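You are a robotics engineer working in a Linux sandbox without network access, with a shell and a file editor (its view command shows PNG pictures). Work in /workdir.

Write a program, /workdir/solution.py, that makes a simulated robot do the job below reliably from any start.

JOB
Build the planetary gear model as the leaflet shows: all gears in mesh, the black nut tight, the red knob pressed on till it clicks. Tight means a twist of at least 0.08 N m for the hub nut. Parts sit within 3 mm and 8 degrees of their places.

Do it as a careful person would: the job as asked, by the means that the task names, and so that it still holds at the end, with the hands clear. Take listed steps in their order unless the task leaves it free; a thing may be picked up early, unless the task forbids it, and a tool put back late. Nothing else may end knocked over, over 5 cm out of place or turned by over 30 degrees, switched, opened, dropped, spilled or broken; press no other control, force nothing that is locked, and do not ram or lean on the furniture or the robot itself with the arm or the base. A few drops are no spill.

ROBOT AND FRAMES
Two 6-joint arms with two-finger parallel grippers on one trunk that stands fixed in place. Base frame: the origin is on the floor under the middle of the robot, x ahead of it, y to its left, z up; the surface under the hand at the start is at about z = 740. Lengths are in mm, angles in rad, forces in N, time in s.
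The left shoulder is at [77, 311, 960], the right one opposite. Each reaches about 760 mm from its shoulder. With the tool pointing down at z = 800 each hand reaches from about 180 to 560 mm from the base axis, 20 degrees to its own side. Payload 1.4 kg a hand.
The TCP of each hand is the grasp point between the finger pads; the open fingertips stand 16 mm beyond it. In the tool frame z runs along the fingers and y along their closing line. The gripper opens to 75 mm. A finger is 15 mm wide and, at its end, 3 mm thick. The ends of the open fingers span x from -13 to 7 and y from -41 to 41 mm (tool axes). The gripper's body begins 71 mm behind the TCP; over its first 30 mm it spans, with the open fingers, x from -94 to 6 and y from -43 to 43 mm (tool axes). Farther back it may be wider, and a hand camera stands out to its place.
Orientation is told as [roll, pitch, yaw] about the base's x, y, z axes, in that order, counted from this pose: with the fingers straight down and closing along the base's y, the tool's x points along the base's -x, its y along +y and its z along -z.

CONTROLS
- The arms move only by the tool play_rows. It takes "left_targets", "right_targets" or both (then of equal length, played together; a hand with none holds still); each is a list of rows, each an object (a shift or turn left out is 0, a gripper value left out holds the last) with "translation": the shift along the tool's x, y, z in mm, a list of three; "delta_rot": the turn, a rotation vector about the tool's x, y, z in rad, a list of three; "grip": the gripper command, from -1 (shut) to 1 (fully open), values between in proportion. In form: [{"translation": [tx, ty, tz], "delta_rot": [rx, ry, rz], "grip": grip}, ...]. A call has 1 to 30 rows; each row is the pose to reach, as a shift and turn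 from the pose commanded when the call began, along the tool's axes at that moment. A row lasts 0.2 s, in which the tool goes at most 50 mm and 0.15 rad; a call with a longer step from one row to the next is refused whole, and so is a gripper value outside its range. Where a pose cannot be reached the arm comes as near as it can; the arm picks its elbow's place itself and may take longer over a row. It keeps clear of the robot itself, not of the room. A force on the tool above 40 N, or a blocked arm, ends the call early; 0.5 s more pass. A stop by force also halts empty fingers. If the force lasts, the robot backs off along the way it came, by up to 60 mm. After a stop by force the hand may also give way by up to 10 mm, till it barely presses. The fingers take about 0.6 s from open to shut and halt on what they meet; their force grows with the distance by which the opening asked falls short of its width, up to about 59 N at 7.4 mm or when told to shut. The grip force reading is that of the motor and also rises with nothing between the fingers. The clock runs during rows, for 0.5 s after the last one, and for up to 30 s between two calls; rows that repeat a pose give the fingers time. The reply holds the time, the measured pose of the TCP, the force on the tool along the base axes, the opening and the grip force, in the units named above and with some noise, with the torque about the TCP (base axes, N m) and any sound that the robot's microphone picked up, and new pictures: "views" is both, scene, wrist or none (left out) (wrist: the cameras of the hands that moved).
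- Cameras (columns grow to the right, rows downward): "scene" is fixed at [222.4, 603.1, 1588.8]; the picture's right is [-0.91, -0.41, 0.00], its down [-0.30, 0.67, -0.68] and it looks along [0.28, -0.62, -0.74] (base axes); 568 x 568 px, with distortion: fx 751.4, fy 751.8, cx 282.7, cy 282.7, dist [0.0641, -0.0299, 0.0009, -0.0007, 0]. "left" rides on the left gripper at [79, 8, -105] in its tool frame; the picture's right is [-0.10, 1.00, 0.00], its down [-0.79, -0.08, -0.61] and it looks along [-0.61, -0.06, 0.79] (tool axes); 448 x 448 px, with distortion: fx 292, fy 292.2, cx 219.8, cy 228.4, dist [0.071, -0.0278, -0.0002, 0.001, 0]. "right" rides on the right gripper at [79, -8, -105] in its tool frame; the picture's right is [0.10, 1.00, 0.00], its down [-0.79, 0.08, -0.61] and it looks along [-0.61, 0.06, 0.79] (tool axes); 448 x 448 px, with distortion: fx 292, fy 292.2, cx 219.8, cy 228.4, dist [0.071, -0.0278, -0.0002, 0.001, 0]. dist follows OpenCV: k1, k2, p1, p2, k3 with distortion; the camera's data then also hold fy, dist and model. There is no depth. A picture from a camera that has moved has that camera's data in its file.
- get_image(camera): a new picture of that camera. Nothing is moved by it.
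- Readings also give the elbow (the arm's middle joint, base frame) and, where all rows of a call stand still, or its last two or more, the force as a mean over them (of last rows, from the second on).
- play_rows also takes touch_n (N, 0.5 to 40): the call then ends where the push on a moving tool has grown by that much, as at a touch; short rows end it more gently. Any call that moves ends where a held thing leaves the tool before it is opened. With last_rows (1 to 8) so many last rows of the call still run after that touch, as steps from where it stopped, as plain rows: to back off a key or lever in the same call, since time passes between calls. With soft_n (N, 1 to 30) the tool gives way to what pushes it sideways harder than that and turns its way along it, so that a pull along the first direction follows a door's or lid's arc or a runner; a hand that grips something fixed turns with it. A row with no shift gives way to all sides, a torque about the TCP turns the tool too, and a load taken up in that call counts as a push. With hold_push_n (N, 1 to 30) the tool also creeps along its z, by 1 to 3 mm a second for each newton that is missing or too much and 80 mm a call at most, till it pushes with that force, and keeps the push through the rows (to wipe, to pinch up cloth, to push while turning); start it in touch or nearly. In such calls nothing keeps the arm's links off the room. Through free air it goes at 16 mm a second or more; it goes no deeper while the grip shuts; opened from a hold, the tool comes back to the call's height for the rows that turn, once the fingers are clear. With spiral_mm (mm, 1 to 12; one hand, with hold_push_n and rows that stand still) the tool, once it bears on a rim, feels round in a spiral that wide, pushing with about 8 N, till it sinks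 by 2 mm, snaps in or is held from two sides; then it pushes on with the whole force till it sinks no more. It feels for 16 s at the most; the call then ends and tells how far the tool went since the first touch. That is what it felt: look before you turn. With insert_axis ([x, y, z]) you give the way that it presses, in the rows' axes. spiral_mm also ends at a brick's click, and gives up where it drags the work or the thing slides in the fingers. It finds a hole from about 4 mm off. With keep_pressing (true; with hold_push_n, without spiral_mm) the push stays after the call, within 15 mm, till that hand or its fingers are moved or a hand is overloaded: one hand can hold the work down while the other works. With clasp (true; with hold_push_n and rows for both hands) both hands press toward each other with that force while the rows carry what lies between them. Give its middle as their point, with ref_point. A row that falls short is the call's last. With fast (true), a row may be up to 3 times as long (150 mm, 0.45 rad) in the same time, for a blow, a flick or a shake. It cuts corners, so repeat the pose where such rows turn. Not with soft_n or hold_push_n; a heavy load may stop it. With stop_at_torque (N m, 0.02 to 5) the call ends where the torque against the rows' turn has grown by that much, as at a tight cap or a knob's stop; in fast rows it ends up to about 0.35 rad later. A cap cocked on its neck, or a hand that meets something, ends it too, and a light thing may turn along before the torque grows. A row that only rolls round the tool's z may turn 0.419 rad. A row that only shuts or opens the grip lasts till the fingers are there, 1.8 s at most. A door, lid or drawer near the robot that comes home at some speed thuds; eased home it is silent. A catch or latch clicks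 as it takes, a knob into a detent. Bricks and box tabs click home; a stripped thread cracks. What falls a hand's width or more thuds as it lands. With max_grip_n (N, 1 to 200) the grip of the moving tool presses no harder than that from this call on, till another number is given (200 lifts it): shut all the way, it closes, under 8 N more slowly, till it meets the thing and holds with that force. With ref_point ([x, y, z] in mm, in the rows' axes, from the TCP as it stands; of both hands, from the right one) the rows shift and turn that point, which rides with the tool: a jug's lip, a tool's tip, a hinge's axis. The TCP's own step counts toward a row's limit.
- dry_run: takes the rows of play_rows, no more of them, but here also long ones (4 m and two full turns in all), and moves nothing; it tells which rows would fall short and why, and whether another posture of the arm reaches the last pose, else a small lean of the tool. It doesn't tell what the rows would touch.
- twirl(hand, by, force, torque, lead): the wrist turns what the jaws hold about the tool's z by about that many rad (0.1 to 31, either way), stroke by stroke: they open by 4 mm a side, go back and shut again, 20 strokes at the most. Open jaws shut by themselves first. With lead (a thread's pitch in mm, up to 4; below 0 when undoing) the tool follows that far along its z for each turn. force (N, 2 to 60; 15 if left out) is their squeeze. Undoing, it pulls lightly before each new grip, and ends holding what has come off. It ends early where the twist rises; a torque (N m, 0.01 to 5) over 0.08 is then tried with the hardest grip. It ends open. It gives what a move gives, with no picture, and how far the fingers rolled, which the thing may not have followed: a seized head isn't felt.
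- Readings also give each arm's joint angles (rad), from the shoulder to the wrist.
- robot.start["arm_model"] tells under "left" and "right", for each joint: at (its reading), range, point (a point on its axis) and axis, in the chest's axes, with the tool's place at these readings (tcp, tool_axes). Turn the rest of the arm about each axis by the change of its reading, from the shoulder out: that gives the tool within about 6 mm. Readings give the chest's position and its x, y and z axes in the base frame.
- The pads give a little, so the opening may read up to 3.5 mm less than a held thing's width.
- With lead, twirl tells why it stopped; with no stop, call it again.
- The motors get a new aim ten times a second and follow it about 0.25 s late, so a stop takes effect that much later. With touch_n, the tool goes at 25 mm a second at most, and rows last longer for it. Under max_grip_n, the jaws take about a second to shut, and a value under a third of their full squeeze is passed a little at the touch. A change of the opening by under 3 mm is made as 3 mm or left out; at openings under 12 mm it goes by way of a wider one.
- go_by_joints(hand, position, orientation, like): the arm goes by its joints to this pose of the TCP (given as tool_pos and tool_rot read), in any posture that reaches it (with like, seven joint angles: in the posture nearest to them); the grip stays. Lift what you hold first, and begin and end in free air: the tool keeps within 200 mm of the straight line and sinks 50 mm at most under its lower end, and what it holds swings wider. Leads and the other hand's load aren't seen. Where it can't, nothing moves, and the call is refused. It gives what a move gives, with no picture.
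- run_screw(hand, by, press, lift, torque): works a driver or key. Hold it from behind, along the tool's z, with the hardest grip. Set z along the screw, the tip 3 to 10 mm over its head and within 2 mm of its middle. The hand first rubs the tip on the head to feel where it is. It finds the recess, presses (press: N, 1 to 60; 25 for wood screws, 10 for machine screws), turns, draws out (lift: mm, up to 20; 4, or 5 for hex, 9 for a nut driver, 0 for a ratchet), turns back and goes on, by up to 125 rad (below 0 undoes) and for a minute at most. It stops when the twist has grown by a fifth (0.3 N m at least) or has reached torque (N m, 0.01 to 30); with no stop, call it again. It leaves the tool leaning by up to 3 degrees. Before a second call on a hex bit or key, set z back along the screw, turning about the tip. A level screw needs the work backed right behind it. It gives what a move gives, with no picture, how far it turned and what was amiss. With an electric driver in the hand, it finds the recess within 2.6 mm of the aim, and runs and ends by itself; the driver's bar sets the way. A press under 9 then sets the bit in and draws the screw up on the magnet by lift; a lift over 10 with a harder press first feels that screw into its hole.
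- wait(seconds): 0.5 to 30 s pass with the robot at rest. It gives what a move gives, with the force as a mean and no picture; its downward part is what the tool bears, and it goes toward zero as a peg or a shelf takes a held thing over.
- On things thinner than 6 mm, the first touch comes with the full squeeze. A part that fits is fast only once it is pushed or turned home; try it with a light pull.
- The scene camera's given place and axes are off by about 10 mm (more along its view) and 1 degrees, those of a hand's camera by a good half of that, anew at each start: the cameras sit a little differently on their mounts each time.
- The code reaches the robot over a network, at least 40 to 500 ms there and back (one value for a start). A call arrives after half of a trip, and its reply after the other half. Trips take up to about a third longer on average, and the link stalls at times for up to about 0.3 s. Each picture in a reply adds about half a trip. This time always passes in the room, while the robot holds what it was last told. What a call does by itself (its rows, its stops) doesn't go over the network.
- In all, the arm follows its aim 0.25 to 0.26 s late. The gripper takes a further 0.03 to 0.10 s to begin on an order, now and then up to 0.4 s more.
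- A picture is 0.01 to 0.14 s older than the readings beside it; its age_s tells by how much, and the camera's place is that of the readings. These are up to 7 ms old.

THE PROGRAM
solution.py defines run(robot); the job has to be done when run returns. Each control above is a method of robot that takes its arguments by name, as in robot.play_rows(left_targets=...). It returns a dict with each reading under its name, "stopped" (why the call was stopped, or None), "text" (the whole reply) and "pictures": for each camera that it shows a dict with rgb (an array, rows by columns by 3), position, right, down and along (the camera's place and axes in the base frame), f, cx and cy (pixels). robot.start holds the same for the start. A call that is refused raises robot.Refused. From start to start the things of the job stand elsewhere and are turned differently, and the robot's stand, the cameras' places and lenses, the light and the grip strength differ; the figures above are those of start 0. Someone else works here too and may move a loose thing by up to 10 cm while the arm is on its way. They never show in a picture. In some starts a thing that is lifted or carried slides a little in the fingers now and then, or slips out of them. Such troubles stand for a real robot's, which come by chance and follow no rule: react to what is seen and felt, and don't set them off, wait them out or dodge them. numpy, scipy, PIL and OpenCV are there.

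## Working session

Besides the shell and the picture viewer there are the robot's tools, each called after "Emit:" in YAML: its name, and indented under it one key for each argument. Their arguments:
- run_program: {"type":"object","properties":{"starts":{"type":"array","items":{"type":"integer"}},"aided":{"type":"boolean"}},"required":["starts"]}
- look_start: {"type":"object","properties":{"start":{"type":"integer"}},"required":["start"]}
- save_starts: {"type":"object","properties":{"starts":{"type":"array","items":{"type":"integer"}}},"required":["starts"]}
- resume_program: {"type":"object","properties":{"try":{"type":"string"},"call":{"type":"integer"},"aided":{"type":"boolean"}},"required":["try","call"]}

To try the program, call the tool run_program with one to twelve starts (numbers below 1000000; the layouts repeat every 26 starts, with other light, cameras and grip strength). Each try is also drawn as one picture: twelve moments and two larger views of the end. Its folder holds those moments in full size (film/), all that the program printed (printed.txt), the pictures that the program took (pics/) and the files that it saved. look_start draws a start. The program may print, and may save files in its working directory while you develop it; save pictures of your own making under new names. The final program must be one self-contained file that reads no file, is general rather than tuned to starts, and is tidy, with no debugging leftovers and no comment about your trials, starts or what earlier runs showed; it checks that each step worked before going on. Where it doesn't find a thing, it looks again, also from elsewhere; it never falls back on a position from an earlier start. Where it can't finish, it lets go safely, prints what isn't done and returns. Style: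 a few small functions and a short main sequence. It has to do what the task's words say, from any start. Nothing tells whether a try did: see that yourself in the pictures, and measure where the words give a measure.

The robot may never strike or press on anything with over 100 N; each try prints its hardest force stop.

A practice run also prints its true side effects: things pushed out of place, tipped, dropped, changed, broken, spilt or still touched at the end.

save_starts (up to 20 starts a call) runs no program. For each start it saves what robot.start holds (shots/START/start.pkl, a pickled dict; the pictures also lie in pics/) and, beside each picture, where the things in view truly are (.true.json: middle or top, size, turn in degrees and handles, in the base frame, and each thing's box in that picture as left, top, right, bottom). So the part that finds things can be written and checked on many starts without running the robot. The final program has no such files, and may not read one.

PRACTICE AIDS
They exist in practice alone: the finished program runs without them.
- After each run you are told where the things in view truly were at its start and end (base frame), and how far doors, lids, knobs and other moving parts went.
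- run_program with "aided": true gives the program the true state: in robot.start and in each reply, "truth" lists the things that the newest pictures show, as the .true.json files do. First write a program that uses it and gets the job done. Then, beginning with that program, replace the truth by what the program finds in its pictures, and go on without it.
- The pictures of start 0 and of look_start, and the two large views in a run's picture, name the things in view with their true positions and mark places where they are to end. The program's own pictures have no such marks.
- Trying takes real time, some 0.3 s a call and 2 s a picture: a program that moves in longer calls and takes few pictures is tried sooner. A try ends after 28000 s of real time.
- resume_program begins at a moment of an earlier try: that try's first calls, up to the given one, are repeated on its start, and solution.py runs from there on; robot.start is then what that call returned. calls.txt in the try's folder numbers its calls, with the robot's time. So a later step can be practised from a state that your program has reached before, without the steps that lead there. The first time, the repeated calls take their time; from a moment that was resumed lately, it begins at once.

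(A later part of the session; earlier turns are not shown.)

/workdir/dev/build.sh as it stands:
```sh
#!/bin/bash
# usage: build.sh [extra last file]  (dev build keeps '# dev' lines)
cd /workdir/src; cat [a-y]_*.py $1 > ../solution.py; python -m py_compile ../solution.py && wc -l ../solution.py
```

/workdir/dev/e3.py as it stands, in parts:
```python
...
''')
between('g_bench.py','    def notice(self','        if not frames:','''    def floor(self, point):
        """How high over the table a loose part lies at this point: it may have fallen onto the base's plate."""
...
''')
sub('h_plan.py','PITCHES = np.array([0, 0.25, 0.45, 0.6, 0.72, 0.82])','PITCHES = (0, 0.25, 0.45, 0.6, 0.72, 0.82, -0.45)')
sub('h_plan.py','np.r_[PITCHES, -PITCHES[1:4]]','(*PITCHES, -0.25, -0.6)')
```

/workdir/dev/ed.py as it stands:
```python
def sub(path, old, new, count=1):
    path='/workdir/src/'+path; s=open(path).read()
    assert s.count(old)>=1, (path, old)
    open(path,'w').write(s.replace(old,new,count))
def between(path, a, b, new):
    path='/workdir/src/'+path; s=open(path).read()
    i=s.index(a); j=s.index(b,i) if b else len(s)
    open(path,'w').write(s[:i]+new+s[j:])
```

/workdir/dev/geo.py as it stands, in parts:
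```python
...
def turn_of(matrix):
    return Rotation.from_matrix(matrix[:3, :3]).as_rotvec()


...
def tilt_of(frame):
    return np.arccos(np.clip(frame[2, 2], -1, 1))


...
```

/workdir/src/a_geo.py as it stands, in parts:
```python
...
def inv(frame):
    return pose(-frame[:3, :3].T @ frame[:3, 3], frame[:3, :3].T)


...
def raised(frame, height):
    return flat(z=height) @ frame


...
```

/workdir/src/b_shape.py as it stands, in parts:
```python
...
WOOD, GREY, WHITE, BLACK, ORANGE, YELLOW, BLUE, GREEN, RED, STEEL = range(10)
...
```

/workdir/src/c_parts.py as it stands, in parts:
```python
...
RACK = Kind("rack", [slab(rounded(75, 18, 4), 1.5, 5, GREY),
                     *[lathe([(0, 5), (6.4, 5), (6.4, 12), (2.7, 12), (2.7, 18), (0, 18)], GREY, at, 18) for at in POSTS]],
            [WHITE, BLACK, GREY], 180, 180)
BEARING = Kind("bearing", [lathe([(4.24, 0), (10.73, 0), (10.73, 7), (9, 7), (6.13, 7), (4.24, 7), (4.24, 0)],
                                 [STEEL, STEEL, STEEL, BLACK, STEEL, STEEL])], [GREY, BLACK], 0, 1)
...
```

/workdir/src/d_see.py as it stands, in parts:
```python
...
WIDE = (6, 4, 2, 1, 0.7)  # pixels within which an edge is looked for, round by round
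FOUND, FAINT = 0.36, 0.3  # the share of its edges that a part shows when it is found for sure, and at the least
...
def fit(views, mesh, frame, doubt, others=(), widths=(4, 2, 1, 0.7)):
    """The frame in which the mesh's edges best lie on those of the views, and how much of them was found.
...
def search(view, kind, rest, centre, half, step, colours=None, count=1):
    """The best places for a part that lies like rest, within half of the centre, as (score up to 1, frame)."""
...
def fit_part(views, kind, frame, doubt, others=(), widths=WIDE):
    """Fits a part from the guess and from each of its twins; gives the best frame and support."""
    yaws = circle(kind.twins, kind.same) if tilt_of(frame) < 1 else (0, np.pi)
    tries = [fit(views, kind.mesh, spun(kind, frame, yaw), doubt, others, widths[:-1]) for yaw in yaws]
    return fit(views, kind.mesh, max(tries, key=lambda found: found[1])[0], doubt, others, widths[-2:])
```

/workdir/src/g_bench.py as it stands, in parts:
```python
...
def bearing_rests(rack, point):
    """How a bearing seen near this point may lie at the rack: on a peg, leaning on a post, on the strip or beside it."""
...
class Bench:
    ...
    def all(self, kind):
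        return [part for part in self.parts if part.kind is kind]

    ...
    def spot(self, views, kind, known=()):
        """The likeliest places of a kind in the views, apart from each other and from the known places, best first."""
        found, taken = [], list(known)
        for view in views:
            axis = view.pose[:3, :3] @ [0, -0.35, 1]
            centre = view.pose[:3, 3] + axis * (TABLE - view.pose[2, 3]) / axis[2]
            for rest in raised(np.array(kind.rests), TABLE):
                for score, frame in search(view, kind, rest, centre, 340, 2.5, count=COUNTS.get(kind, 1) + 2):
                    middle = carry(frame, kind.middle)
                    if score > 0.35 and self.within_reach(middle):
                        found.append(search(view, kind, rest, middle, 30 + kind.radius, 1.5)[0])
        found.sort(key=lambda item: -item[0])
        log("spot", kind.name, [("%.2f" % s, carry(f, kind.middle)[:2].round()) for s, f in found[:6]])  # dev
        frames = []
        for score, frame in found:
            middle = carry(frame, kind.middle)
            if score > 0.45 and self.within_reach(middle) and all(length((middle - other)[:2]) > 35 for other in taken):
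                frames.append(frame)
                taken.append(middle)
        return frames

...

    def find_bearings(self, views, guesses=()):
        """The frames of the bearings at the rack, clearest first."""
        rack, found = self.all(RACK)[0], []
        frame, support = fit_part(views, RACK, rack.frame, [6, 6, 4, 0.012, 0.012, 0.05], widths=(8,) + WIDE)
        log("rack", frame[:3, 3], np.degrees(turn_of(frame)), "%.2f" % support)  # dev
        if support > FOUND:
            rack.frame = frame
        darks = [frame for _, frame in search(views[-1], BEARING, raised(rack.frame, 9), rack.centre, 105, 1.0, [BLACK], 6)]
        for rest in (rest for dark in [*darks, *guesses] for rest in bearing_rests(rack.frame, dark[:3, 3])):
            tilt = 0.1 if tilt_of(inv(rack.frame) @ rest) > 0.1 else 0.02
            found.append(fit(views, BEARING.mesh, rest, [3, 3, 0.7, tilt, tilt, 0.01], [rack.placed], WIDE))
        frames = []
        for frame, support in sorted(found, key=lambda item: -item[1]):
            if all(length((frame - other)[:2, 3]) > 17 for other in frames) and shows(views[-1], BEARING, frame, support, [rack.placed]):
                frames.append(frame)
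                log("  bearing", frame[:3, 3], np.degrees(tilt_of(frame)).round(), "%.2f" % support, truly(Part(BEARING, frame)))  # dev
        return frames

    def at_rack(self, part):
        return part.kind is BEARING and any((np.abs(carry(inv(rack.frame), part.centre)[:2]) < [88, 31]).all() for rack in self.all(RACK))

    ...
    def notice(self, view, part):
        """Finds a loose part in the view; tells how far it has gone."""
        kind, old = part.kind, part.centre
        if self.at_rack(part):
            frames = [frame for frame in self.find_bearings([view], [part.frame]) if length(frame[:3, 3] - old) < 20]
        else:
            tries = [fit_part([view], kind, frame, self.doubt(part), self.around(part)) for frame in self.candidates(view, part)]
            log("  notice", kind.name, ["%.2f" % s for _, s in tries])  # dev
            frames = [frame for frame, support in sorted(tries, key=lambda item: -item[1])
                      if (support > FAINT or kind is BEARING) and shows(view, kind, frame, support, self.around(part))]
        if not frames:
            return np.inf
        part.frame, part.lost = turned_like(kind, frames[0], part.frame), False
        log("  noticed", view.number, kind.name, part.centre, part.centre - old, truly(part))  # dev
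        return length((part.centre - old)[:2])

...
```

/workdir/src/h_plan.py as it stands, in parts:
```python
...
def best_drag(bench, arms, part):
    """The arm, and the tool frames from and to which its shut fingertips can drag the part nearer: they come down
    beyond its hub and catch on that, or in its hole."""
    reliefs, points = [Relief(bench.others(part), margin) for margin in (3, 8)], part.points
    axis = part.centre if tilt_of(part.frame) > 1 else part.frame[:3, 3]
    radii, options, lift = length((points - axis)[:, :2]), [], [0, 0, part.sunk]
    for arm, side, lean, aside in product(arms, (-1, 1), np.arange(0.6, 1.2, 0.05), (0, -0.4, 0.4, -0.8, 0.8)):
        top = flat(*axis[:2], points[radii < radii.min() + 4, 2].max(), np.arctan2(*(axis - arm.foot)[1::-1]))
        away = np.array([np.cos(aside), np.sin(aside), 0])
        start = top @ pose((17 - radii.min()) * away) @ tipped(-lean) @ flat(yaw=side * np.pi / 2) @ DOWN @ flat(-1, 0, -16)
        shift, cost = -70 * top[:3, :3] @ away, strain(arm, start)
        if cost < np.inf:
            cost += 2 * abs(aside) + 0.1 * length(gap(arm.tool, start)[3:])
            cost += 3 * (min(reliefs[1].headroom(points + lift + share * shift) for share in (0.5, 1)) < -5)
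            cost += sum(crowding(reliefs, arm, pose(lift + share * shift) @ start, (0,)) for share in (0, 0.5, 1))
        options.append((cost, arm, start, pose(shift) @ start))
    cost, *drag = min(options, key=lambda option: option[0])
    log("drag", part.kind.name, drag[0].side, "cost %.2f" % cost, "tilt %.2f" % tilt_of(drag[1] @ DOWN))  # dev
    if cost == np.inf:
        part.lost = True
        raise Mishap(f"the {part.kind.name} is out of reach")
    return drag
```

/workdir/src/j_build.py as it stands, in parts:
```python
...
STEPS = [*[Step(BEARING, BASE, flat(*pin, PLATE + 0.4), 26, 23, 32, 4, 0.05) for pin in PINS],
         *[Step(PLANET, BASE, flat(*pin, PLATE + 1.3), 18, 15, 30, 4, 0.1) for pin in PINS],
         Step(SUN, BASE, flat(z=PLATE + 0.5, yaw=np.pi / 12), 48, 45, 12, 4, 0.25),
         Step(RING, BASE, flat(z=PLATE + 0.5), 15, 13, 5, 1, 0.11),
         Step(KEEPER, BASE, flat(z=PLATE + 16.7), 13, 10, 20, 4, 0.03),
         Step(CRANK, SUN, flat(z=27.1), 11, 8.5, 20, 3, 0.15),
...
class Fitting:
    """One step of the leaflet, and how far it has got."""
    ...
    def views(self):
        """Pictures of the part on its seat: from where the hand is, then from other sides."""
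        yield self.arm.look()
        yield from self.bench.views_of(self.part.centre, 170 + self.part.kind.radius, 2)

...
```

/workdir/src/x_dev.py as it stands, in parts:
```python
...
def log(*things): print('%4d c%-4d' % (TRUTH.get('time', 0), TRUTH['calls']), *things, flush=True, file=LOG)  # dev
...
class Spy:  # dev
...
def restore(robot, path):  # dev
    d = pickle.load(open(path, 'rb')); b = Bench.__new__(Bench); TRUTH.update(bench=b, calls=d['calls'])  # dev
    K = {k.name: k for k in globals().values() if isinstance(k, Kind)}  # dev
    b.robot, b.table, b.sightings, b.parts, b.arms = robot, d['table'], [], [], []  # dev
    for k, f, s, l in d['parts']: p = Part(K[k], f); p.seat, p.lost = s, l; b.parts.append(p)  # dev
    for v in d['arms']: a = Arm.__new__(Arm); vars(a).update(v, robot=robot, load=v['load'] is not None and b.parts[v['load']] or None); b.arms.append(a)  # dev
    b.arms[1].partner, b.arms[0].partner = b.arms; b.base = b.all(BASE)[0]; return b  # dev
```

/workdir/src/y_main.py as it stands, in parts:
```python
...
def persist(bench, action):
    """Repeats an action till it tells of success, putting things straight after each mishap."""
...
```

```bash
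cd /workdir; grep -l "drag bearing" runs/*/log.txt | while read f; do echo $f; grep -m1 -B1 -A4 "drag bearing" $f | cut -c1-170; done
cd dev; cat > e50.py <<'E'
from ed import *
between('g_bench.py', '    def find_bearings(', '        frames = []\n        for frame, support in sorted(found', '''    def find_bearings(self, views):
        """The frames of the bearings at the rack, clearest first. Those known to be there keep their places on it."""
        rack, known, found = self.all(RACK)[0], [part for part in self.parts if self.at_rack(part)], []
        frame, support = fit_part(views, RACK, rack.frame, [6, 6, 4, 0.012, 0.012, 0.05], widths=(8,) + WIDE)
        log("rack", frame[:3, 3], np.degrees(turn_of(frame)), "%.2f" % support)  # dev
        if support > FOUND:
            for part in *known, rack:
                part.frame = frame @ inv(rack.frame) @ part.frame
        darks = [frame for _, frame in search(views[-1], BEARING, raised(rack.frame, 9), rack.centre, 105, 1.0, [BLACK], 6)]
        rests = [rest for guess in darks + [part.frame for part in known] for rest in bearing_rests(rack.frame, guess[:3, 3])]
        for rest in rests + [part.frame for part in known if tilt_of(part.frame) > 0.2]:
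            tilt = 0.1 if tilt_of(inv(rack.frame) @ rest) > 0.1 else 0.02
            found.append(fit(views, BEARING.mesh, rest, [3, 3, 0.7, tilt, tilt, 0.01], [rack.placed], WIDE))
''')
sub('g_bench.py', 'self.find_bearings([view], [part.frame])', 'self.find_bearings([view])')
sub('h_plan.py', '''    if cost == np.inf:
        part.lost = True''', '''    if cost == np.inf or bench.at_rack(part):
        part.lost = True''')
sub('x_dev.py', "b.robot, b.table, b.sightings, b.parts, b.arms = robot, d['table'], [], [], []", "b.robot, b.table, b.sightings, b.parts, b.arms, b.site = robot, d['table'], [], [], [], None")
E
cat ed.py; python e50.py; sed -n '/def find_bearings/,/def at_rack/p' ../src/g_bench.py
```

```text
runs/025_start32/log.txt
 424 c226    noticed 71 bearing [881.2 152.6 742.8] [108.  -79.2  -0.7] TRUE-me [-371.2   57.4   12.2] foot [752.0, 759.0] tilt 0 yaw -90.0
 424 c226  drag bearing right cost inf tilt 0.60
 424 c226  MISHAP Mishap('the bearing is out of reach') 
 429 c229  checkpoint the bearing put on
 429 c229  drag bearing right cost inf tilt 0.60
 429 c229  MISHAP Mishap('the bearing is out of reach') 
runs/030_start64/log.txt
 617 c306  checkpoint the bearing put on
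 617 c306  drag bearing right cost inf tilt 0.60
 617 c306  MISHAP Mishap('the bearing is out of reach') 
 622 c309  checkpoint the bearing put on
 627 c313    notice bearing ['0.49', '0.12']
 633 c318  spot bearing [('0.44', array([344., 568.])), ('0.43', array([345., 571.])), ('0.42', array([461., 506.])), ('0.41', array([460., 503.])), ('0.36', array([400.,
runs/030_start73/log.txt
 350 c201  checkpoint the bearing put on
 350 c201  drag bearing left cost 1.49 tilt 0.60
 360 c206  rack [457.8  59.5 735.7] [ 1.1  0.3 89.9] 0.54
 360 c206    bearing [458.8  59.  747.5] 1.0 0.54 TRUE-me [1.1 0.  4. ] foot [752.0, 759.0] tilt 0 yaw -85.0
 360 c206    bearing [458.6 112.  748.1] 1.0 0.53 TRUE-me [ 1.3 -0.   3.4] foot [752.0, 759.0] tilt 0 yaw -90.0
 360 c206    noticed 69 bearing [458.9  59.  751. ] [ 1.2 -3.7 -0.8] TRUE-me [1.1 0.  4. ] foot [752.0, 759.0] tilt 0 yaw -85.0
runs/032_start64/log.txt
 596 c293  checkpoint bearing
 596 c293  drag bearing right cost inf tilt 0.60
 596 c293  MISHAP Mishap('the bearing is out of reach') 
 602 c296  checkpoint bearing
 606 c299    notice bearing ['0.58', '0.12', '0.15']
 606 c299    noticed 11 bearing [347.4 439.8 756. ] [-0.1  1.   0.6] TRUE-me [ 2.6 -5.8  1. ] foot [754.0, 761.0] tilt 180 yaw -82.0
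runs/042_start124/log.txt
 404 c200  checkpoint bearing
 404 c200  drag bearing left cost 1.51 tilt 0.60
 416 c205  rack [458.1 109.5 739. ] [-0.2  1.8 89.6] 0.55
 416 c205    bearing [459.1 161.8 749.7] 2.0 0.57 TRUE-me [0.8 0.1 1.8] foot [752.0, 759.0] tilt 0 yaw -90.0
 416 c205    noticed 66 bearing [459.2 161.9 753.2] [1.7 0.1 3.7] TRUE-me [0.8 0.1 1.8] foot [752.0, 759.0] tilt 0 yaw -90.0
 416 c205  drag bearing left cost 1.42 tilt 0.60
def sub(path, old, new, count=1):
    path='/workdir/src/'+path; s=open(path).read()
    assert s.count(old)>=1, (path, old)
    open(path,'w').write(s.replace(old,new,count))
def between(path, a, b, new):
    path='/workdir/src/'+path; s=open(path).read()
    i=s.index(a); j=s.index(b,i) if b else len(s)
    open(path,'w').write(s[:i]+new+s[j:])
    def find_bearings(self, views):
        """The frames of the bearings at the rack, clearest first. Those known to be there keep their places on it."""
        rack, known, found = self.all(RACK)[0], [part for part in self.parts if self.at_rack(part)], []
        frame, support = fit_part(views, RACK, rack.frame, [6, 6, 4, 0.012, 0.012, 0.05], widths=(8,) + WIDE)
        log("rack", frame[:3, 3], np.degrees(turn_of(frame)), "%.2f" % support)  # dev
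        if support > FOUND:
            for part in *known, rack:
                part.frame = frame @ inv(rack.frame) @ part.frame
        darks = [frame for _, frame in search(views[-1], BEARING, raised(rack.frame, 9), rack.centre, 105, 1.0, [BLACK], 6)]
        rests = [rest for guess in darks + [part.frame for part in known] for rest in bearing_rests(rack.frame, guess[:3, 3])]
        for rest in rests + [part.frame for part in known if tilt_of(part.frame) > 0.2]:
            tilt = 0.1 if tilt_of(inv(rack.frame) @ rest) > 0.1 else 0.02
            found.append(fit(views, BEARING.mesh, rest, [3, 3, 0.7, tilt, tilt, 0.01], [rack.placed], WIDE))
        frames = []
        for frame, support in sorted(found, key=lambda item: -item[1]):
            if all(length((frame - other)[:2, 3]) > 17 for other in frames) and shows(views[-1], BEARING, frame, support, [rack.placed]):
                frames.append(frame)
                log("  bearing", frame[:3, 3], np.degrees(tilt_of(frame)).round(), "%.2f" % support, truly(Part(BEARING, frame)))  # dev
        return frames

    def at_rack(self, part):
```

```bash
cd /workdir; cat > src/z_res.py <<'E'
def run(robot):
    bench = restore(Spy(robot), '/workdir/runs/042_start124/c%04d.pkl' % (200 if robot.start['time'] < 420 else 228))
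    for arm in bench.arms: arm.reply = robot.start
    for p in bench.parts: p.home = p.seat is not None
    for step in STEPS[2:3]: persist(bench, Fitting(bench, step).attempt)
E
dev/build.sh z_res.py; find runs -name 'v*.pkl' -not -path 'runs/042*' -not -path 'runs/038*' -delete; du -sh runs
```

```text
1816 ../solution.py
6.7G	runs
```

Emit:
resume_program:
  try: "042_start124"
  call: 200
  aided: true

```text
start 124: the program ran to its end; ended at 529 s after 60 calls; force stops 0; side effects: none; picture: runs/043_start124/film.png
truly, at the start (base frame, mm): gear base middle [428.0, -72.0, 772.0], turned 83.0 degrees; ball bearing middle [460.0, 162.0, 755.0], turned -90.0 degrees; planet gear middle [750.0, 173.0, 748.0], turned -104.0 degrees; ball bearing middle [460.0, 110.0, 755.0], turned -90.0 degrees; planet gear middle [684.0, -49.0, 748.0], turned -112.0 degrees; ball bearing middle [460.0, 58.0, 755.0], turned -90.0 degrees; planet gear middle [624.0, -153.0, 748.0], turned 97.0 degrees; sun gear middle [596.0, 229.0, 758.0], turned -68.0 degrees; ring gear middle [569.0, -274.0, 747.0], turned 69.0 degrees; three-armed keeper middle [599.0, 102.0, 744.0], turned 120.0 degrees; crank arm middle [416.0, -203.0, 750.0], turned 16.0 degrees; hub nut middle [433.0, -377.0, 747.0], turned 49.0 degrees; crank knob middle [362.0, -361.0, 749.0], turned 82.0 degrees
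truly, at the end (base frame, mm): gear base middle [428.0, -72.0, 772.0], turned 83.0 degrees; ball bearing middle [449.0, -44.0, 759.0], turned -142.0 degrees; planet gear middle [750.0, 173.0, 748.0], turned -104.0 degrees; ball bearing middle [441.0, -106.0, 759.0], turned 112.0 degrees; planet gear middle [684.0, -49.0, 748.0], turned -112.0 degrees; ball bearing middle [392.0, -68.0, 759.0], turned 113.0 degrees; planet gear middle [624.0, -153.0, 748.0], turned 97.0 degrees; sun gear middle [596.0, 229.0, 758.0], turned -68.0 degrees; ring gear middle [569.0, -274.0, 747.0], turned 69.0 degrees; three-armed keeper middle [599.0, 102.0, 744.0], turned 120.0 degrees; crank arm middle [416.0, -203.0, 750.0], turned 16.0 degrees; hub nut middle [433.0, -377.0, 747.0], turned 49.0 degrees; leaflet middle [829.0, -90.0, 873.0], turned -90.0 degrees
Setback: the bearing is out of reach
```

Emit:
resume_program:
  try: "042_start124"
  call: 228
  aided: true

```text
start 124: the program ran to its end; ended at 635 s after 91 calls; force stops 0; side effects: none; picture: runs/044_start124/film.png
truly, at the start (base frame, mm): gear base middle [428.0, -72.0, 772.0], turned 83.0 degrees; ball bearing middle [460.0, 162.0, 755.0], turned -90.0 degrees; planet gear middle [750.0, 173.0, 748.0], turned -104.0 degrees; ball bearing middle [460.0, 110.0, 755.0], turned -90.0 degrees; planet gear middle [684.0, -49.0, 748.0], turned -112.0 degrees; ball bearing middle [460.0, 58.0, 755.0], turned -90.0 degrees; planet gear middle [624.0, -153.0, 748.0], turned 97.0 degrees; sun gear middle [596.0, 229.0, 758.0], turned -68.0 degrees; ring gear middle [569.0, -274.0, 747.0], turned 69.0 degrees; three-armed keeper middle [599.0, 102.0, 744.0], turned 120.0 degrees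; crank arm middle [416.0, -203.0, 750.0], turned 16.0 degrees; hub nut middle [433.0, -377.0, 747.0], turned 49.0 degrees; crank knob middle [362.0, -361.0, 749.0], turned 82.0 degrees
truly, at the end (base frame, mm): gear base middle [428.0, -72.0, 772.0], turned 83.0 degrees; ball bearing middle [449.0, -44.0, 759.0], turned -147.0 degrees; planet gear middle [750.0, 173.0, 748.0], turned -104.0 degrees; ball bearing middle [441.0, -106.0, 759.0], turned 112.0 degrees; planet gear middle [684.0, -49.0, 748.0], turned -112.0 degrees; ball bearing middle [392.0, -68.0, 759.0], turned 113.0 degrees; planet gear middle [624.0, -153.0, 748.0], turned 97.0 degrees; sun gear middle [596.0, 229.0, 758.0], turned -68.0 degrees; ring gear middle [569.0, -274.0, 747.0], turned 69.0 degrees; three-armed keeper middle [599.0, 102.0, 744.0], turned 120.0 degrees; crank arm middle [416.0, -203.0, 750.0], turned 16.0 degrees; hub nut middle [433.0, -377.0, 747.0], turned 49.0 degrees; leaflet middle [829.0, -90.0, 873.0], turned -90.0 degrees
Setback: the fingers missed the bearing
```

```bash
cd /workdir; grep -v land runs/044_start124/log.txt | cut -c1-170 | head -70; du -sh runs/* | sort -h | tail -3; df -h /workdir | tail -1
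```

```text
   0 c228  checkpoint bearing
 458 c231  rack [441.8 108.3 742.8] [ 0.8  0.7 89.7] 0.50
 464 c236  spot bearing [('0.55', array([489., -26.])), ('0.48', array([487., -27.])), ('0.48', array([454., 173.])), ('0.47', array([453., 174.])), ('0.47', array([488.,
 475 c241    notice bearing ['0.32', '0.21', '0.10']
 487 c247  rack [445.4 108.7 740.4] [ 0.8  0.6 89.8] 0.51
 487 c247    bearing [450.2 159.4 748.6] 29.0 0.42 TRUE-me [11.2  3.3  6.3] foot [749.0, 768.0] tilt 34 yaw -86.0
 487 c247    noticed 4 bearing [451.8 158.7 751.7] [ -1.9 -14.7   8.2] TRUE-me [11.2  3.3  6.3] foot [749.0, 768.0] tilt 34 yaw -86.0
 487 c247  plan bearing left [290. -40. 740.] cost 2.81 tilt 0.08 rolls [0.0, -0.4]
 491 c250  rack [443.5 109.  741.3] [ 0.7  0.5 89.6] 0.52
 491 c250    bearing [448.3 159.8 749.8] 31.0 0.53 TRUE-me [13.   1.9  5.2] foot [749.0, 768.0] tilt 34 yaw -86.0
 491 c250    noticed 5 bearing [450.  160.1 752.8] [-1.7  1.4  1.1] TRUE-me [13.   1.9  5.2] foot [749.0, 768.0] tilt 34 yaw -86.0
 491 c250  plan bearing left [290. -40. 740.] cost 3.41 tilt 0.13 rolls [0.6, -0.4]
 495 c253  rack [443.5 107.4 741.8] [-0.2  1.1 89.4] 0.50
 495 c253    bearing [448.4 161.  749.9] 35.0 0.44 TRUE-me [12.6  0.8  5.2] foot [749.0, 768.0] tilt 34 yaw -86.0
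 495 c253    noticed 6 bearing [450.4 161.2 752.8] [ 0.3  1.1 -0. ] TRUE-me [12.6  0.8  5.2] foot [749.0, 768.0] tilt 34 yaw -86.0
 508 c257     sink [ 3.7 -0.4 -2.6] [-0.2 -0.9 -0. ]
 512 c258     sink [ 2.5 -0.1 -1.7] [ 0.1 -0.4 -0.2]
 515 c259     sink [-0.2  0.5 -4.6] [ 0.1 -0.   0.1]
 516 c260     shut 0.0 21
 517 c261  MISHAP Mishap('the fingers missed the bearing') 
 522 c264  checkpoint bearing
 525 c267  rack [444.9 108.3 741. ] [ 0.5  0.5 89.8] 0.52
 525 c267    bearing [444.7 159.8 752.6] 1.0 0.45 TRUE-me [14.3  2.2 -1.1] foot [752.0, 759.0] tilt 0 yaw -102.0
 525 c267    noticed 7 bearing [444.7 159.8 756.1] [-5.7 -1.4  3.3] TRUE-me [14.3  2.2 -1.1] foot [752.0, 759.0] tilt 0 yaw -102.0
 525 c267  plan bearing left [290. -40. 740.] cost 1.41 tilt 0.01 rolls [-0.1, -0.1]
 529 c270  rack [449.6 109.6 739.6] [ 0.7  0.5 89.9] 0.53
 529 c270    bearing [449.4 160.9 751.5] 1.0 0.43 TRUE-me [ 9.6  1.1 -0. ] foot [752.0, 759.0] tilt 0 yaw -102.0
 529 c270    noticed 8 bearing [449.4 160.9 755. ] [ 4.7  1.1 -1.1] TRUE-me [ 9.6  1.1 -0. ] foot [752.0, 759.0] tilt 0 yaw -102.0
 529 c270  plan bearing left [290. -40. 740.] cost 0.41 tilt 0.02 rolls [-0.1, -0.1]
 533 c273  rack [448.4 107.  740.1] [ 0.6  0.5 89.7] 0.51
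 533 c273    bearing [448.3 158.7 752.1] 1.0 0.35 TRUE-me [10.6  3.3 -0.6] foot [752.0, 759.0] tilt 0 yaw -102.0
 533 c273    noticed 9 bearing [448.4 158.7 755.6] [-1.1 -2.2  0.5] TRUE-me [10.6  3.3 -0.6] foot [752.0, 759.0] tilt 0 yaw -102.0
 539 c275     sink [-1.6  1.4 -3.5] [ 0.   0.1 -0. ]
 543 c276     sink [ 0.1  0.8 -2.4] [ 0.1 -0.3 -0. ]
 544 c277     shut 20.7 21
 552 c282    hold 10 [-0.2  0.  -0.5 -0.1 -0.2 -0. ] 0.32
 552 c282    hold 10 [ 0.2  0.1 -1.  -0.1 -0.1  0.2] 0.32
 556 c283     put [-0.4  1.9  0.1 -0.   0.   0. ]
 561 c286  checkpoint bearing
 561 c286  plan bearing right final cost 1.01 tilt 0.00 rolls [0.2, 0.1]
 574 c292    notice bearing ['0.50', '0.49']
 574 c292    noticed 11 bearing [289.9 -39.1 744.6] [-0.6  2.7  1.1] TRUE-me [ 1.1 -0.9 -1.6] foot [740.0, 747.0] tilt 0 yaw -130.0
 574 c292  plan bearing right final cost -0.35 tilt 0.00 rolls [0.2, 0.1]
 577 c295    notice bearing ['0.42', '0.42']
 577 c295    noticed 12 bearing [289.7 -38.9 744.3] [-0.2  0.2 -0.3] TRUE-me [ 1.3 -1.1 -1.3] foot [740.0, 747.0] tilt 0 yaw -130.0
 584 c297     sink [ 0.8  0.1 -1. ] [ 0.1 -0.2  0.1]
 585 c298     shut 20.5 21
 594 c303    hold 13 [ 0.6  0.2 -0.6 -0.   0.4  0. ] 0.38
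 594 c303    base 13 [ 1.   2.2 -0.1  0.  -0.   0.1] 0.58
 598 c305    hold 14 [ 0.3 -0.  -0.4 -0.   0.5  0.1] 0.39
 598 c305    base 14 [-0.4 -0.2  0.1  0.   0.  -0. ] 0.59
 602 c307    hold 15 [ 0.3 -0.  -0.4 -0.   0.2 -0.2] 0.32
 602 c307    hold 15 [ 0.7  0.  -0.1  0.1 -6.3  0.3] 0.30
 602 c307    base 15 [-0.1  0.3 -0.4  0.   0.   0. ] 0.57
 602 c307     press 0.1 [-0.3 -0.4 24.5 -0.1  0.3  0.2] TRUE-me [ 2.1 -0.9  0.4] foot [779.0, 786.0] tilt 1 yaw -151.0
 609 c309    hold 16 [ 0.2 -0.  -0.3 -0.   0.1 -0.1] 0.32
 609 c309    hold 16 [ 0.5 -0.  -0.8 -0.   0.7 -0. ] 0.32
 609 c309    base 16 [ 0.1 -0.2 -0.4 -0.  -0.  -0. ] 0.58
 609 c309     press 0.25 [ 0.3 -0.3 22.4 -0.3 -0.4 -0.3] TRUE-me [ 1.4 -0.9 -0.2] foot [777.0, 784.0] tilt 2 yaw -152.0
 615 c311    hold 17 [ 0.1  0.   0.  -0.   0.1 -0.1] 0.34
 615 c311    hold 17 [-0.1  0.   0.2 -0.  -0.1  0.2] 0.34
 615 c311    base 17 [-0.4  0.2  0.3 -0.   0.  -0.1] 0.57
 615 c311     press 0.45 [-0.1  0.  11.8  0.2  0.1 -0.3] TRUE-me [ 2.2 -0.3  0.2] foot [766.0, 774.0] tilt 2 yaw -152.0
 622 c313    hold 18 [-0.4 -0.1  0.1 -0.2  0.5  0.1] 0.29
 622 c313    hold 18 [-0.3 -0.1 -0.1 -0.2  1.2 -0.1] 0.29
 622 c313    base 18 [-0.2 -0.5  0.4 -0.   0.  -0. ] 0.56
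 622 c313     press 0.7 [ 0.5 -0.1 -0.2 -0.4  0.3 -0.6] TRUE-me [ 1.7 -0.7  0.8] foot [755.0, 762.0] tilt 0 yaw -148.0
 629 c315    hold 19 [-0.4  0.2 -0.1  0.   0.1 -0.1] 0.30
 629 c315    hold 19 [-0.7  0.2  0.4 -0.   0.   0. ] 0.29
 629 c315    base 19 [-0.  -0.1  0.3 -0.   0.  -0. ] 0.56
203M	runs/042_start144
214M	runs/042_start130
232M	runs/042_start147
/dev/vda        252G  8.5G   73G  11% /
```

```bash
cd /workdir; cp -r src dev/src_bak_044; find runs -name 'v*.pkl' -delete; rm -rf runs/00*/pics runs/01*/pics runs/02*/pics; dev/build.sh; du -sh runs
```

```text
1811 ../solution.py
5.4G	runs
```

Emit:
run_program:
  starts: [132,133,134,135,136,137,138,139,141,142,143,150]
  aided: true

```text
start 132: the program ran to its end; ended at 1553 s after 800 calls; force stops 0; side effects: none; picture: runs/045_start132/film.png
truly, at the start (base frame, mm): gear base middle [355.0, -198.0, 772.0], turned 115.0 degrees; ball bearing middle [460.0, 162.0, 755.0], turned -90.0 degrees; planet gear middle [382.0, 20.0, 748.0], turned 52.0 degrees; ball bearing middle [460.0, 126.0, 752.0], turned -92.0 degrees; planet gear middle [670.0, -52.0, 748.0], turned -171.0 degrees; ball bearing middle [467.0, 79.0, 748.0], turned -84.0 degrees; planet gear middle [533.0, 59.0, 748.0], turned 7.0 degrees; sun gear middle [455.0, -27.0, 758.0], turned 113.0 degrees; ring gear middle [619.0, -185.0, 747.0], turned -19.0 degrees; three-armed keeper middle [636.0, 127.0, 744.0], turned 83.0 degrees; crank arm middle [488.0, -113.0, 750.0], turned 100.0 degrees; hub nut middle [631.0, -384.0, 747.0], turned 114.0 degrees; crank knob middle [499.0, -275.0, 749.0], turned 172.0 degrees
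truly, at the end (base frame, mm): gear base middle [355.0, -198.0, 772.0], turned 114.0 degrees; planet gear middle [322.0, -213.0, 763.0], turned 34.0 degrees; planet gear middle [385.0, -220.0, 763.0], turned -148.0 degrees; sun gear middle [355.0, -198.0, 772.0], turned 165.0 degrees; ring gear middle [355.0, -198.0, 761.0], turned 57.0 degrees; three-armed keeper middle [357.0, -185.0, 775.0], turned -7.0 degrees; crank arm middle [372.0, -181.0, 790.0], turned 45.0 degrees; hub nut middle [355.0, -198.0, 799.0], turned 152.0 degrees; crank knob middle [393.0, -160.0, 802.0], turned 107.0 degrees
The twist on the nut has risen by 0.56 N m.
The model is built.

start 133: the program ran to its end; ended at 1584 s after 722 calls; force stops 0; side effects: none; picture: runs/045_start133/film.png
truly, at the start (base frame, mm): gear base middle [327.0, 45.0, 772.0], turned 162.0 degrees; ball bearing middle [466.0, 299.0, 752.0], turned -85.0 degrees; planet gear middle [563.0, 365.0, 748.0], turned -8.0 degrees; ball bearing middle [460.0, 260.0, 755.0], turned -90.0 degrees; planet gear middle [632.0, 412.0, 748.0], turned 4.0 degrees; ball bearing middle [460.0, 208.0, 755.0], turned -90.0 degrees; planet gear middle [621.0, -34.0, 748.0], turned 80.0 degrees; sun gear middle [623.0, 125.0, 758.0], turned -141.0 degrees; ring gear middle [613.0, -176.0, 747.0], turned 17.0 degrees; three-armed keeper middle [551.0, 241.0, 744.0], turned 87.0 degrees; crank arm middle [534.0, 27.0, 750.0], turned 146.0 degrees; hub nut middle [400.0, -107.0, 747.0], turned 124.0 degrees; crank knob middle [370.0, -220.0, 749.0], turned -80.0 degrees
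truly, at the end (base frame, mm): gear base middle [328.0, 44.0, 772.0], turned 161.0 degrees; planet gear middle [316.0, 10.0, 763.0], turned 172.0 degrees; planet gear middle [304.0, 72.0, 763.0], turned -70.0 degrees; planet gear middle [363.0, 51.0, 763.0], turned 142.0 degrees; sun gear middle [328.0, 45.0, 772.0], turned -121.0 degrees; ring gear middle [328.0, 45.0, 761.0], turned 114.0 degrees; three-armed keeper middle [320.0, 54.0, 775.0], turned 40.0 degrees; crank arm middle [339.0, 24.0, 790.0], turned -63.0 degrees; hub nut middle [328.0, 44.0, 799.0], turned 133.0 degrees; crank knob middle [352.0, -2.0, 802.0], turned -79.0 degrees
The twist on the nut has risen by 0.67 N m.
The model is built.

start 134: the program ran to its end; ended at 1470 s after 715 calls; force stops 0; side effects: none; picture: runs/045_start134/film.png
truly, at the start (base frame, mm): gear base middle [562.0, -8.0, 772.0], turned 146.0 degrees; ball bearing middle [460.0, 262.0, 755.0], turned -90.0 degrees; planet gear middle [357.0, 170.0, 748.0], turned -108.0 degrees; ball bearing middle [460.0, 210.0, 755.0], turned -90.0 degrees; planet gear middle [331.0, 267.0, 748.0], turned -103.0 degrees; ball bearing middle [460.0, 158.0, 755.0], turned -90.0 degrees; planet gear middle [407.0, 11.0, 748.0], turned -66.0 degrees; sun gear middle [507.0, 316.0, 758.0], turned -112.0 degrees; ring gear middle [448.0, -363.0, 747.0], turned -157.0 degrees; three-armed keeper middle [638.0, 257.0, 744.0], turned 90.0 degrees; crank arm middle [331.0, -108.0, 750.0], turned 126.0 degrees; hub nut middle [573.0, -232.0, 747.0], turned -178.0 degrees; crank knob middle [531.0, -187.0, 749.0], turned 102.0 degrees
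truly, at the end (base frame, mm): gear base middle [368.0, 454.0, 772.0], turned -159.0 degrees; planet gear middle [390.0, 483.0, 763.0], turned -54.0 degrees; planet gear middle [382.0, 421.0, 763.0], turned -116.0 degrees; planet gear middle [332.0, 459.0, 763.0], turned -24.0 degrees; sun gear middle [368.0, 454.0, 772.0], turned -82.0 degrees; ring gear middle [368.0, 454.0, 761.0], turned -33.0 degrees; three-armed keeper middle [355.0, 456.0, 775.0], turned 82.0 degrees; crank arm middle [350.0, 439.0, 790.0], turned -141.0 degrees; hub nut middle [368.0, 454.0, 799.0], turned 37.0 degrees; crank knob middle [327.0, 420.0, 802.0], turned -66.0 degrees
The twist on the nut has risen by 0.66 N m.
The model is built.

start 135: the program ran to its end; ended at 1573 s after 786 calls; force stops 0; side effects: none; picture: runs/045_start135/film.png
truly, at the start (base frame, mm): gear base middle [388.0, -272.0, 772.0], turned 85.0 degrees; ball bearing middle [460.0, 162.0, 755.0], turned -90.0 degrees; planet gear middle [366.0, 120.0, 748.0], turned -129.0 degrees; ball bearing middle [460.0, 110.0, 755.0], turned -90.0 degrees; planet gear middle [411.0, 230.0, 748.0], turned -111.0 degrees; ball bearing middle [460.0, 58.0, 755.0], turned -90.0 degrees; planet gear middle [390.0, -134.0, 748.0], turned -164.0 degrees; sun gear middle [284.0, 87.0, 758.0], turned 94.0 degrees; ring gear middle [708.0, -388.0, 747.0], turned 29.0 degrees; three-armed keeper middle [612.0, 133.0, 744.0], turned 105.0 degrees; crank arm middle [535.0, -126.0, 750.0], turned 179.0 degrees; hub nut middle [440.0, -386.0, 747.0], turned -98.0 degrees; crank knob middle [555.0, -172.0, 749.0], turned -110.0 degrees
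truly, at the end (base frame, mm): gear base middle [390.0, -270.0, 772.0], turned 80.0 degrees; planet gear middle [402.0, -304.0, 763.0], turned -121.0 degrees; planet gear middle [413.0, -243.0, 763.0], turned 151.0 degrees; planet gear middle [354.0, -263.0, 763.0], turned -178.0 degrees; sun gear middle [390.0, -270.0, 772.0], turned 38.0 degrees; ring gear middle [389.0, -270.0, 761.0], turned 14.0 degrees; three-armed keeper middle [377.0, -268.0, 775.0], turned 80.0 degrees; crank arm middle [368.0, -261.0, 791.0], turned 158.0 degrees; hub nut middle [390.0, -270.0, 799.0], turned -77.0 degrees; crank knob middle [342.0, -249.0, 803.0], turned -67.0 degrees
Setback: the bearing isn't where it was
The twist on the nut has risen by 0.66 N m.
The model is built.

start 136: the program ran to its end; ended at 1784 s after 799 calls; force stops 0; side effects: none; picture: runs/045_start136/film.png
truly, at the start (base frame, mm): gear base middle [635.0, 28.0, 772.0], turned 0.0 degrees; ball bearing middle [515.0, 248.0, 752.0], turned -90.0 degrees; planet gear middle [683.0, 175.0, 748.0], turned -73.0 degrees; ball bearing middle [510.0, 210.0, 755.0], turned -90.0 degrees; planet gear middle [566.0, 270.0, 748.0], turned -92.0 degrees; ball bearing middle [510.0, 158.0, 755.0], turned -90.0 degrees; planet gear middle [410.0, -3.0, 748.0], turned 54.0 degrees; sun gear middle [384.0, 95.0, 758.0], turned -4.0 degrees; ring gear middle [627.0, -191.0, 747.0], turned -165.0 degrees; three-armed keeper middle [691.0, 280.0, 744.0], turned 91.0 degrees; crank arm middle [461.0, -198.0, 750.0], turned -149.0 degrees; hub nut middle [473.0, 3.0, 747.0], turned -32.0 degrees
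truly, at the end (base frame, mm): gear base middle [389.0, 435.0, 772.0], turned 3.0 degrees; planet gear middle [358.0, 415.0, 763.0], turned -9.0 degrees; planet gear middle [387.0, 471.0, 763.0], turned -128.0 degrees; planet gear middle [420.0, 419.0, 763.0], turned 53.0 degrees; sun gear middle [388.0, 435.0, 772.0], turned 42.0 degrees; ring gear middle [388.0, 435.0, 761.0], turned -11.0 degrees; three-armed keeper middle [378.0, 428.0, 775.0], turned 123.0 degrees; crank arm middle [407.0, 450.0, 790.0], turned 40.0 degrees; hub nut middle [389.0, 435.0, 799.0], turned -61.0 degrees; crank knob middle [429.0, 469.0, 802.0], turned -64.0 degrees
The twist on the nut has risen by 0.34 N m.
The model is built.

start 137: the program ran to its end; ended at 1522 s after 767 calls; force stops 0; side effects: none; picture: runs/045_start137/film.png
truly, at the start (base frame, mm): gear base middle [629.0, 42.0, 772.0], turned -79.0 degrees; ball bearing middle [460.0, 312.0, 755.0], turned -90.0 degrees; planet gear middle [605.0, 414.0, 748.0], turned -142.0 degrees; ball bearing middle [460.0, 260.0, 755.0], turned -90.0 degrees; planet gear middle [341.0, 80.0, 748.0], turned 36.0 degrees; ball bearing middle [460.0, 208.0, 755.0], turned -90.0 degrees; planet gear middle [574.0, 178.0, 748.0], turned -83.0 degrees; sun gear middle [447.0, 100.0, 758.0], turned -31.0 degrees; ring gear middle [639.0, -178.0, 747.0], turned -94.0 degrees; three-armed keeper middle [560.0, 292.0, 744.0], turned 61.0 degrees; crank arm middle [467.0, -209.0, 750.0], turned 153.0 degrees; hub nut middle [472.0, -96.0, 747.0], turned -174.0 degrees; crank knob middle [376.0, -89.0, 749.0], turned 131.0 degrees
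truly, at the end (base frame, mm): gear base middle [431.0, 477.0, 772.0], turned -36.0 degrees; planet gear middle [452.0, 506.0, 763.0], turned -113.0 degrees; planet gear middle [445.0, 443.0, 763.0], turned 38.0 degrees; planet gear middle [395.0, 480.0, 763.0], turned -173.0 degrees; sun gear middle [431.0, 476.0, 772.0], turned 12.0 degrees; ring gear middle [431.0, 477.0, 761.0], turned 38.0 degrees; three-armed keeper middle [439.0, 487.0, 775.0], turned -36.0 degrees; crank arm middle [408.0, 471.0, 790.0], turned -167.0 degrees; hub nut middle [431.0, 477.0, 799.0], turned -45.0 degrees; crank knob middle [379.0, 465.0, 802.0], turned -62.0 degrees
The twist on the nut has risen by 0.64 N m.
The model is built.

start 138: the program ran to its end; ended at 1678 s after 846 calls; force stops 0; side effects: none; picture: runs/045_start138/film.png
truly, at the start (base frame, mm): gear base middle [529.0, -158.0, 772.0], turned -18.0 degrees; ball bearing middle [460.0, 112.0, 755.0], turned -90.0 degrees; planet gear middle [386.0, 59.0, 748.0], turned 172.0 degrees; ball bearing middle [460.0, 60.0, 755.0], turned -90.0 degrees; planet gear middle [502.0, 239.0, 748.0], turned 125.0 degrees; ball bearing middle [460.0, 8.0, 755.0], turned -90.0 degrees; planet gear middle [685.0, -23.0, 748.0], turned 74.0 degrees; sun gear middle [365.0, -68.0, 758.0], turned 110.0 degrees; ring gear middle [587.0, -361.0, 747.0], turned -1.0 degrees; three-armed keeper middle [560.0, 109.0, 744.0], turned 75.0 degrees; crank arm middle [377.0, -229.0, 750.0], turned -40.0 degrees; hub nut middle [451.0, -290.0, 747.0], turned -155.0 degrees; crank knob middle [417.0, -438.0, 749.0], turned 122.0 degrees
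truly, at the end (base frame, mm): gear base middle [332.0, 196.0, 772.0], turned 32.0 degrees; planet gear middle [312.0, 227.0, 763.0], turned 141.0 degrees; planet gear middle [314.0, 164.0, 763.0], turned 77.0 degrees; planet gear middle [367.0, 197.0, 763.0], turned 138.0 degrees; sun gear middle [332.0, 196.0, 772.0], turned 46.0 degrees; ring gear middle [331.0, 195.0, 761.0], turned 118.0 degrees; three-armed keeper middle [324.0, 207.0, 775.0], turned 32.0 degrees; crank arm middle [355.0, 190.0, 790.0], turned -14.0 degrees; hub nut middle [332.0, 196.0, 799.0], turned -79.0 degrees; crank knob middle [383.0, 182.0, 802.0], turned 107.0 degrees
The twist on the nut has risen by 0.32 N m.
The model is built.

start 139: the program ran to its end; ended at 1672 s after 774 calls; force stops 0; side effects: none; picture: runs/045_start139/film.png
truly, at the start (base frame, mm): gear base middle [607.0, -52.0, 772.0], turned -13.0 degrees; ball bearing middle [460.0, 162.0, 755.0], turned -90.0 degrees; planet gear middle [353.0, 239.0, 748.0], turned -137.0 degrees; ball bearing middle [460.0, 110.0, 755.0], turned -90.0 degrees; planet gear middle [424.0, -11.0, 748.0], turned -24.0 degrees; ball bearing middle [460.0, 58.0, 755.0], turned -90.0 degrees; planet gear middle [453.0, -225.0, 748.0], turned 61.0 degrees; sun gear middle [292.0, 20.0, 758.0], turned 48.0 degrees; ring gear middle [578.0, -320.0, 747.0], turned -71.0 degrees; three-armed keeper middle [660.0, 161.0, 744.0], turned 84.0 degrees; crank arm middle [616.0, -194.0, 750.0], turned 1.0 degrees; hub nut middle [422.0, -127.0, 747.0], turned 164.0 degrees; crank knob middle [421.0, -347.0, 749.0], turned 88.0 degrees
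truly, at the end (base frame, mm): gear base middle [348.0, -493.0, 772.0], turned -94.0 degrees; planet gear middle [328.0, -523.0, 763.0], turned 66.0 degrees; planet gear middle [332.0, -461.0, 763.0], turned -113.0 degrees; planet gear middle [384.0, -495.0, 763.0], turned 8.0 degrees; sun gear middle [349.0, -494.0, 772.0], turned -43.0 degrees; ring gear middle [348.0, -493.0, 761.0], turned -119.0 degrees; three-armed keeper middle [361.0, -494.0, 775.0], turned -94.0 degrees; crank arm middle [366.0, -509.0, 790.0], turned -42.0 degrees; hub nut middle [348.0, -493.0, 799.0], turned 115.0 degrees; crank knob middle [388.0, -529.0, 802.0], turned -103.0 degrees
The twist on the nut has risen by 0.63 N m.
The model is built.

start 141: the program ran to its end; ended at 1785 s after 815 calls; force stops 0; side effects: none; picture: runs/045_start141/film.png
truly, at the start (base frame, mm): gear base middle [591.0, -135.0, 772.0], turned 130.0 degrees; ball bearing middle [460.0, 112.0, 755.0], turned -90.0 degrees; planet gear middle [352.0, 59.0, 748.0], turned -162.0 degrees; ball bearing middle [460.0, 60.0, 755.0], turned -90.0 degrees; planet gear middle [340.0, -51.0, 748.0], turned 67.0 degrees; ball bearing middle [460.0, 8.0, 755.0], turned -90.0 degrees; planet gear middle [519.0, 190.0, 748.0], turned -179.0 degrees; sun gear middle [730.0, 121.0, 758.0], turned 72.0 degrees; ring gear middle [581.0, -375.0, 747.0], turned -71.0 degrees; three-armed keeper middle [602.0, 80.0, 744.0], turned 90.0 degrees; crank arm middle [374.0, -392.0, 750.0], turned 118.0 degrees; hub nut middle [378.0, -154.0, 747.0], turned -117.0 degrees; crank knob middle [436.0, -360.0, 749.0], turned -171.0 degrees
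truly, at the end (base frame, mm): gear base middle [327.0, 214.0, 772.0], turned 149.0 degrees; planet gear middle [308.0, 183.0, 763.0], turned 165.0 degrees; planet gear middle [310.0, 245.0, 763.0], turned 44.0 degrees; planet gear middle [363.0, 213.0, 763.0], turned -134.0 degrees; sun gear middle [327.0, 214.0, 772.0], turned 14.0 degrees; ring gear middle [328.0, 213.0, 761.0], turned 44.0 degrees; three-armed keeper middle [320.0, 202.0, 775.0], turned 149.0 degrees; crank arm middle [310.0, 230.0, 790.0], turned 136.0 degrees; hub nut middle [327.0, 214.0, 799.0], turned -58.0 degrees; crank knob middle [289.0, 250.0, 802.0], turned 107.0 degrees
The twist on the nut has risen by 0.34 N m.
The model is built.

start 142: the program ran to its end; ended at 1507 s after 749 calls; force stops 0; side effects: none; picture: runs/045_start142/film.png
truly, at the start (base frame, mm): gear base middle [587.0, 63.0, 772.0], turned 6.0 degrees; ball bearing middle [460.0, 312.0, 755.0], turned -90.0 degrees; planet gear middle [597.0, 216.0, 748.0], turned -171.0 degrees; ball bearing middle [460.0, 260.0, 755.0], turned -90.0 degrees; planet gear middle [323.0, 230.0, 748.0], turned -169.0 degrees; ball bearing middle [460.0, 208.0, 755.0], turned -93.0 degrees; planet gear middle [528.0, 204.0, 748.0], turned -19.0 degrees; sun gear middle [381.0, 81.0, 758.0], turned 138.0 degrees; ring gear middle [549.0, -124.0, 747.0], turned -98.0 degrees; three-armed keeper middle [549.0, 372.0, 744.0], turned 102.0 degrees; crank arm middle [525.0, -288.0, 750.0], turned 63.0 degrees; hub nut middle [410.0, -174.0, 747.0], turned -3.0 degrees; crank knob middle [442.0, -10.0, 749.0], turned -137.0 degrees
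truly, at the end (base frame, mm): gear base middle [370.0, 472.0, 772.0], turned 60.0 degrees; planet gear middle [401.0, 490.0, 763.0], turned -112.0 degrees; planet gear middle [339.0, 490.0, 763.0], turned -110.0 degrees; planet gear middle [370.0, 436.0, 763.0], turned -111.0 degrees; sun gear middle [371.0, 472.0, 772.0], turned -159.0 degrees; ring gear middle [371.0, 472.0, 761.0], turned 3.0 degrees; three-armed keeper middle [359.0, 479.0, 775.0], turned 60.0 degrees; crank arm middle [348.0, 463.0, 790.0], turned -159.0 degrees; hub nut middle [370.0, 472.0, 799.0], turned 101.0 degrees; crank knob middle [321.0, 453.0, 802.0], turned -56.0 degrees
The twist on the nut has risen by 0.52 N m.
The model is built.

start 143: the program ran to its end; ended at 1657 s after 848 calls; force stops 0; side effects: none; picture: runs/045_start143/film.png
truly, at the start (base frame, mm): gear base middle [527.0, -44.0, 772.0], turned -77.0 degrees; ball bearing middle [461.0, 198.0, 752.0], turned -91.0 degrees; planet gear middle [321.0, -42.0, 748.0], turned 35.0 degrees; ball bearing middle [460.0, 160.0, 755.0], turned -90.0 degrees; planet gear middle [650.0, 125.0, 748.0], turned -104.0 degrees; ball bearing middle [460.0, 108.0, 755.0], turned -90.0 degrees; planet gear middle [451.0, 290.0, 748.0], turned -165.0 degrees; sun gear middle [658.0, 310.0, 758.0], turned -56.0 degrees; ring gear middle [432.0, -333.0, 747.0], turned -161.0 degrees; three-armed keeper middle [544.0, 190.0, 744.0], turned 87.0 degrees; crank arm middle [674.0, -38.0, 750.0], turned 117.0 degrees; hub nut middle [492.0, -205.0, 747.0], turned 99.0 degrees; crank knob middle [385.0, -83.0, 749.0], turned -11.0 degrees
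truly, at the end (base frame, mm): gear base middle [332.0, -501.0, 772.0], turned -90.0 degrees; planet gear middle [368.0, -501.0, 763.0], turned -50.0 degrees; planet gear middle [314.0, -470.0, 763.0], turned 162.0 degrees; planet gear middle [314.0, -532.0, 763.0], turned 11.0 degrees; sun gear middle [332.0, -501.0, 772.0], turned 167.0 degrees; ring gear middle [332.0, -501.0, 761.0], turned -166.0 degrees; three-armed keeper middle [345.0, -501.0, 775.0], turned -91.0 degrees; crank arm middle [309.0, -495.0, 790.0], turned 166.0 degrees; hub nut middle [332.0, -501.0, 799.0], turned 67.0 degrees; crank knob middle [281.0, -488.0, 802.0], turned 46.0 degrees
The twist on the nut has risen by 0.36 N m.
The model is built.

start 150: the program ran to its end; ended at 1672 s after 827 calls; force stops 0; side effects: none; picture: runs/045_start150/film.png
truly, at the start (base frame, mm): gear base middle [428.0, -72.0, 772.0], turned 83.0 degrees; ball bearing middle [460.0, 162.0, 755.0], turned -90.0 degrees; planet gear middle [750.0, 173.0, 748.0], turned -104.0 degrees; ball bearing middle [460.0, 110.0, 755.0], turned -90.0 degrees; planet gear middle [684.0, -49.0, 748.0], turned -112.0 degrees; ball bearing middle [460.0, 58.0, 755.0], turned -90.0 degrees; planet gear middle [624.0, -153.0, 748.0], turned 97.0 degrees; sun gear middle [596.0, 229.0, 758.0], turned -68.0 degrees; ring gear middle [569.0, -274.0, 747.0], turned 69.0 degrees; three-armed keeper middle [599.0, 102.0, 744.0], turned 120.0 degrees; crank arm middle [416.0, -203.0, 750.0], turned 16.0 degrees; hub nut middle [433.0, -377.0, 747.0], turned 49.0 degrees; crank knob middle [362.0, -361.0, 749.0], turned 82.0 degrees
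truly, at the end (base frame, mm): gear base middle [428.0, -72.0, 772.0], turned 83.0 degrees; planet gear middle [450.0, -44.0, 763.0], turned 154.0 degrees; planet gear middle [392.0, -68.0, 763.0], turned -25.0 degrees; planet gear middle [442.0, -106.0, 763.0], turned 66.0 degrees; sun gear middle [428.0, -73.0, 772.0], turned -169.0 degrees; ring gear middle [428.0, -72.0, 761.0], turned 27.0 degrees; three-armed keeper middle [415.0, -70.0, 775.0], turned 82.0 degrees; crank arm middle [451.0, -68.0, 790.0], turned 11.0 degrees; hub nut middle [428.0, -72.0, 799.0], turned 90.0 degrees; crank knob middle [480.0, -63.0, 802.0], turned 147.0 degrees
Setback: the bearing isn't where it was
The twist on the nut has risen by 0.46 N m.
The model is built.
```

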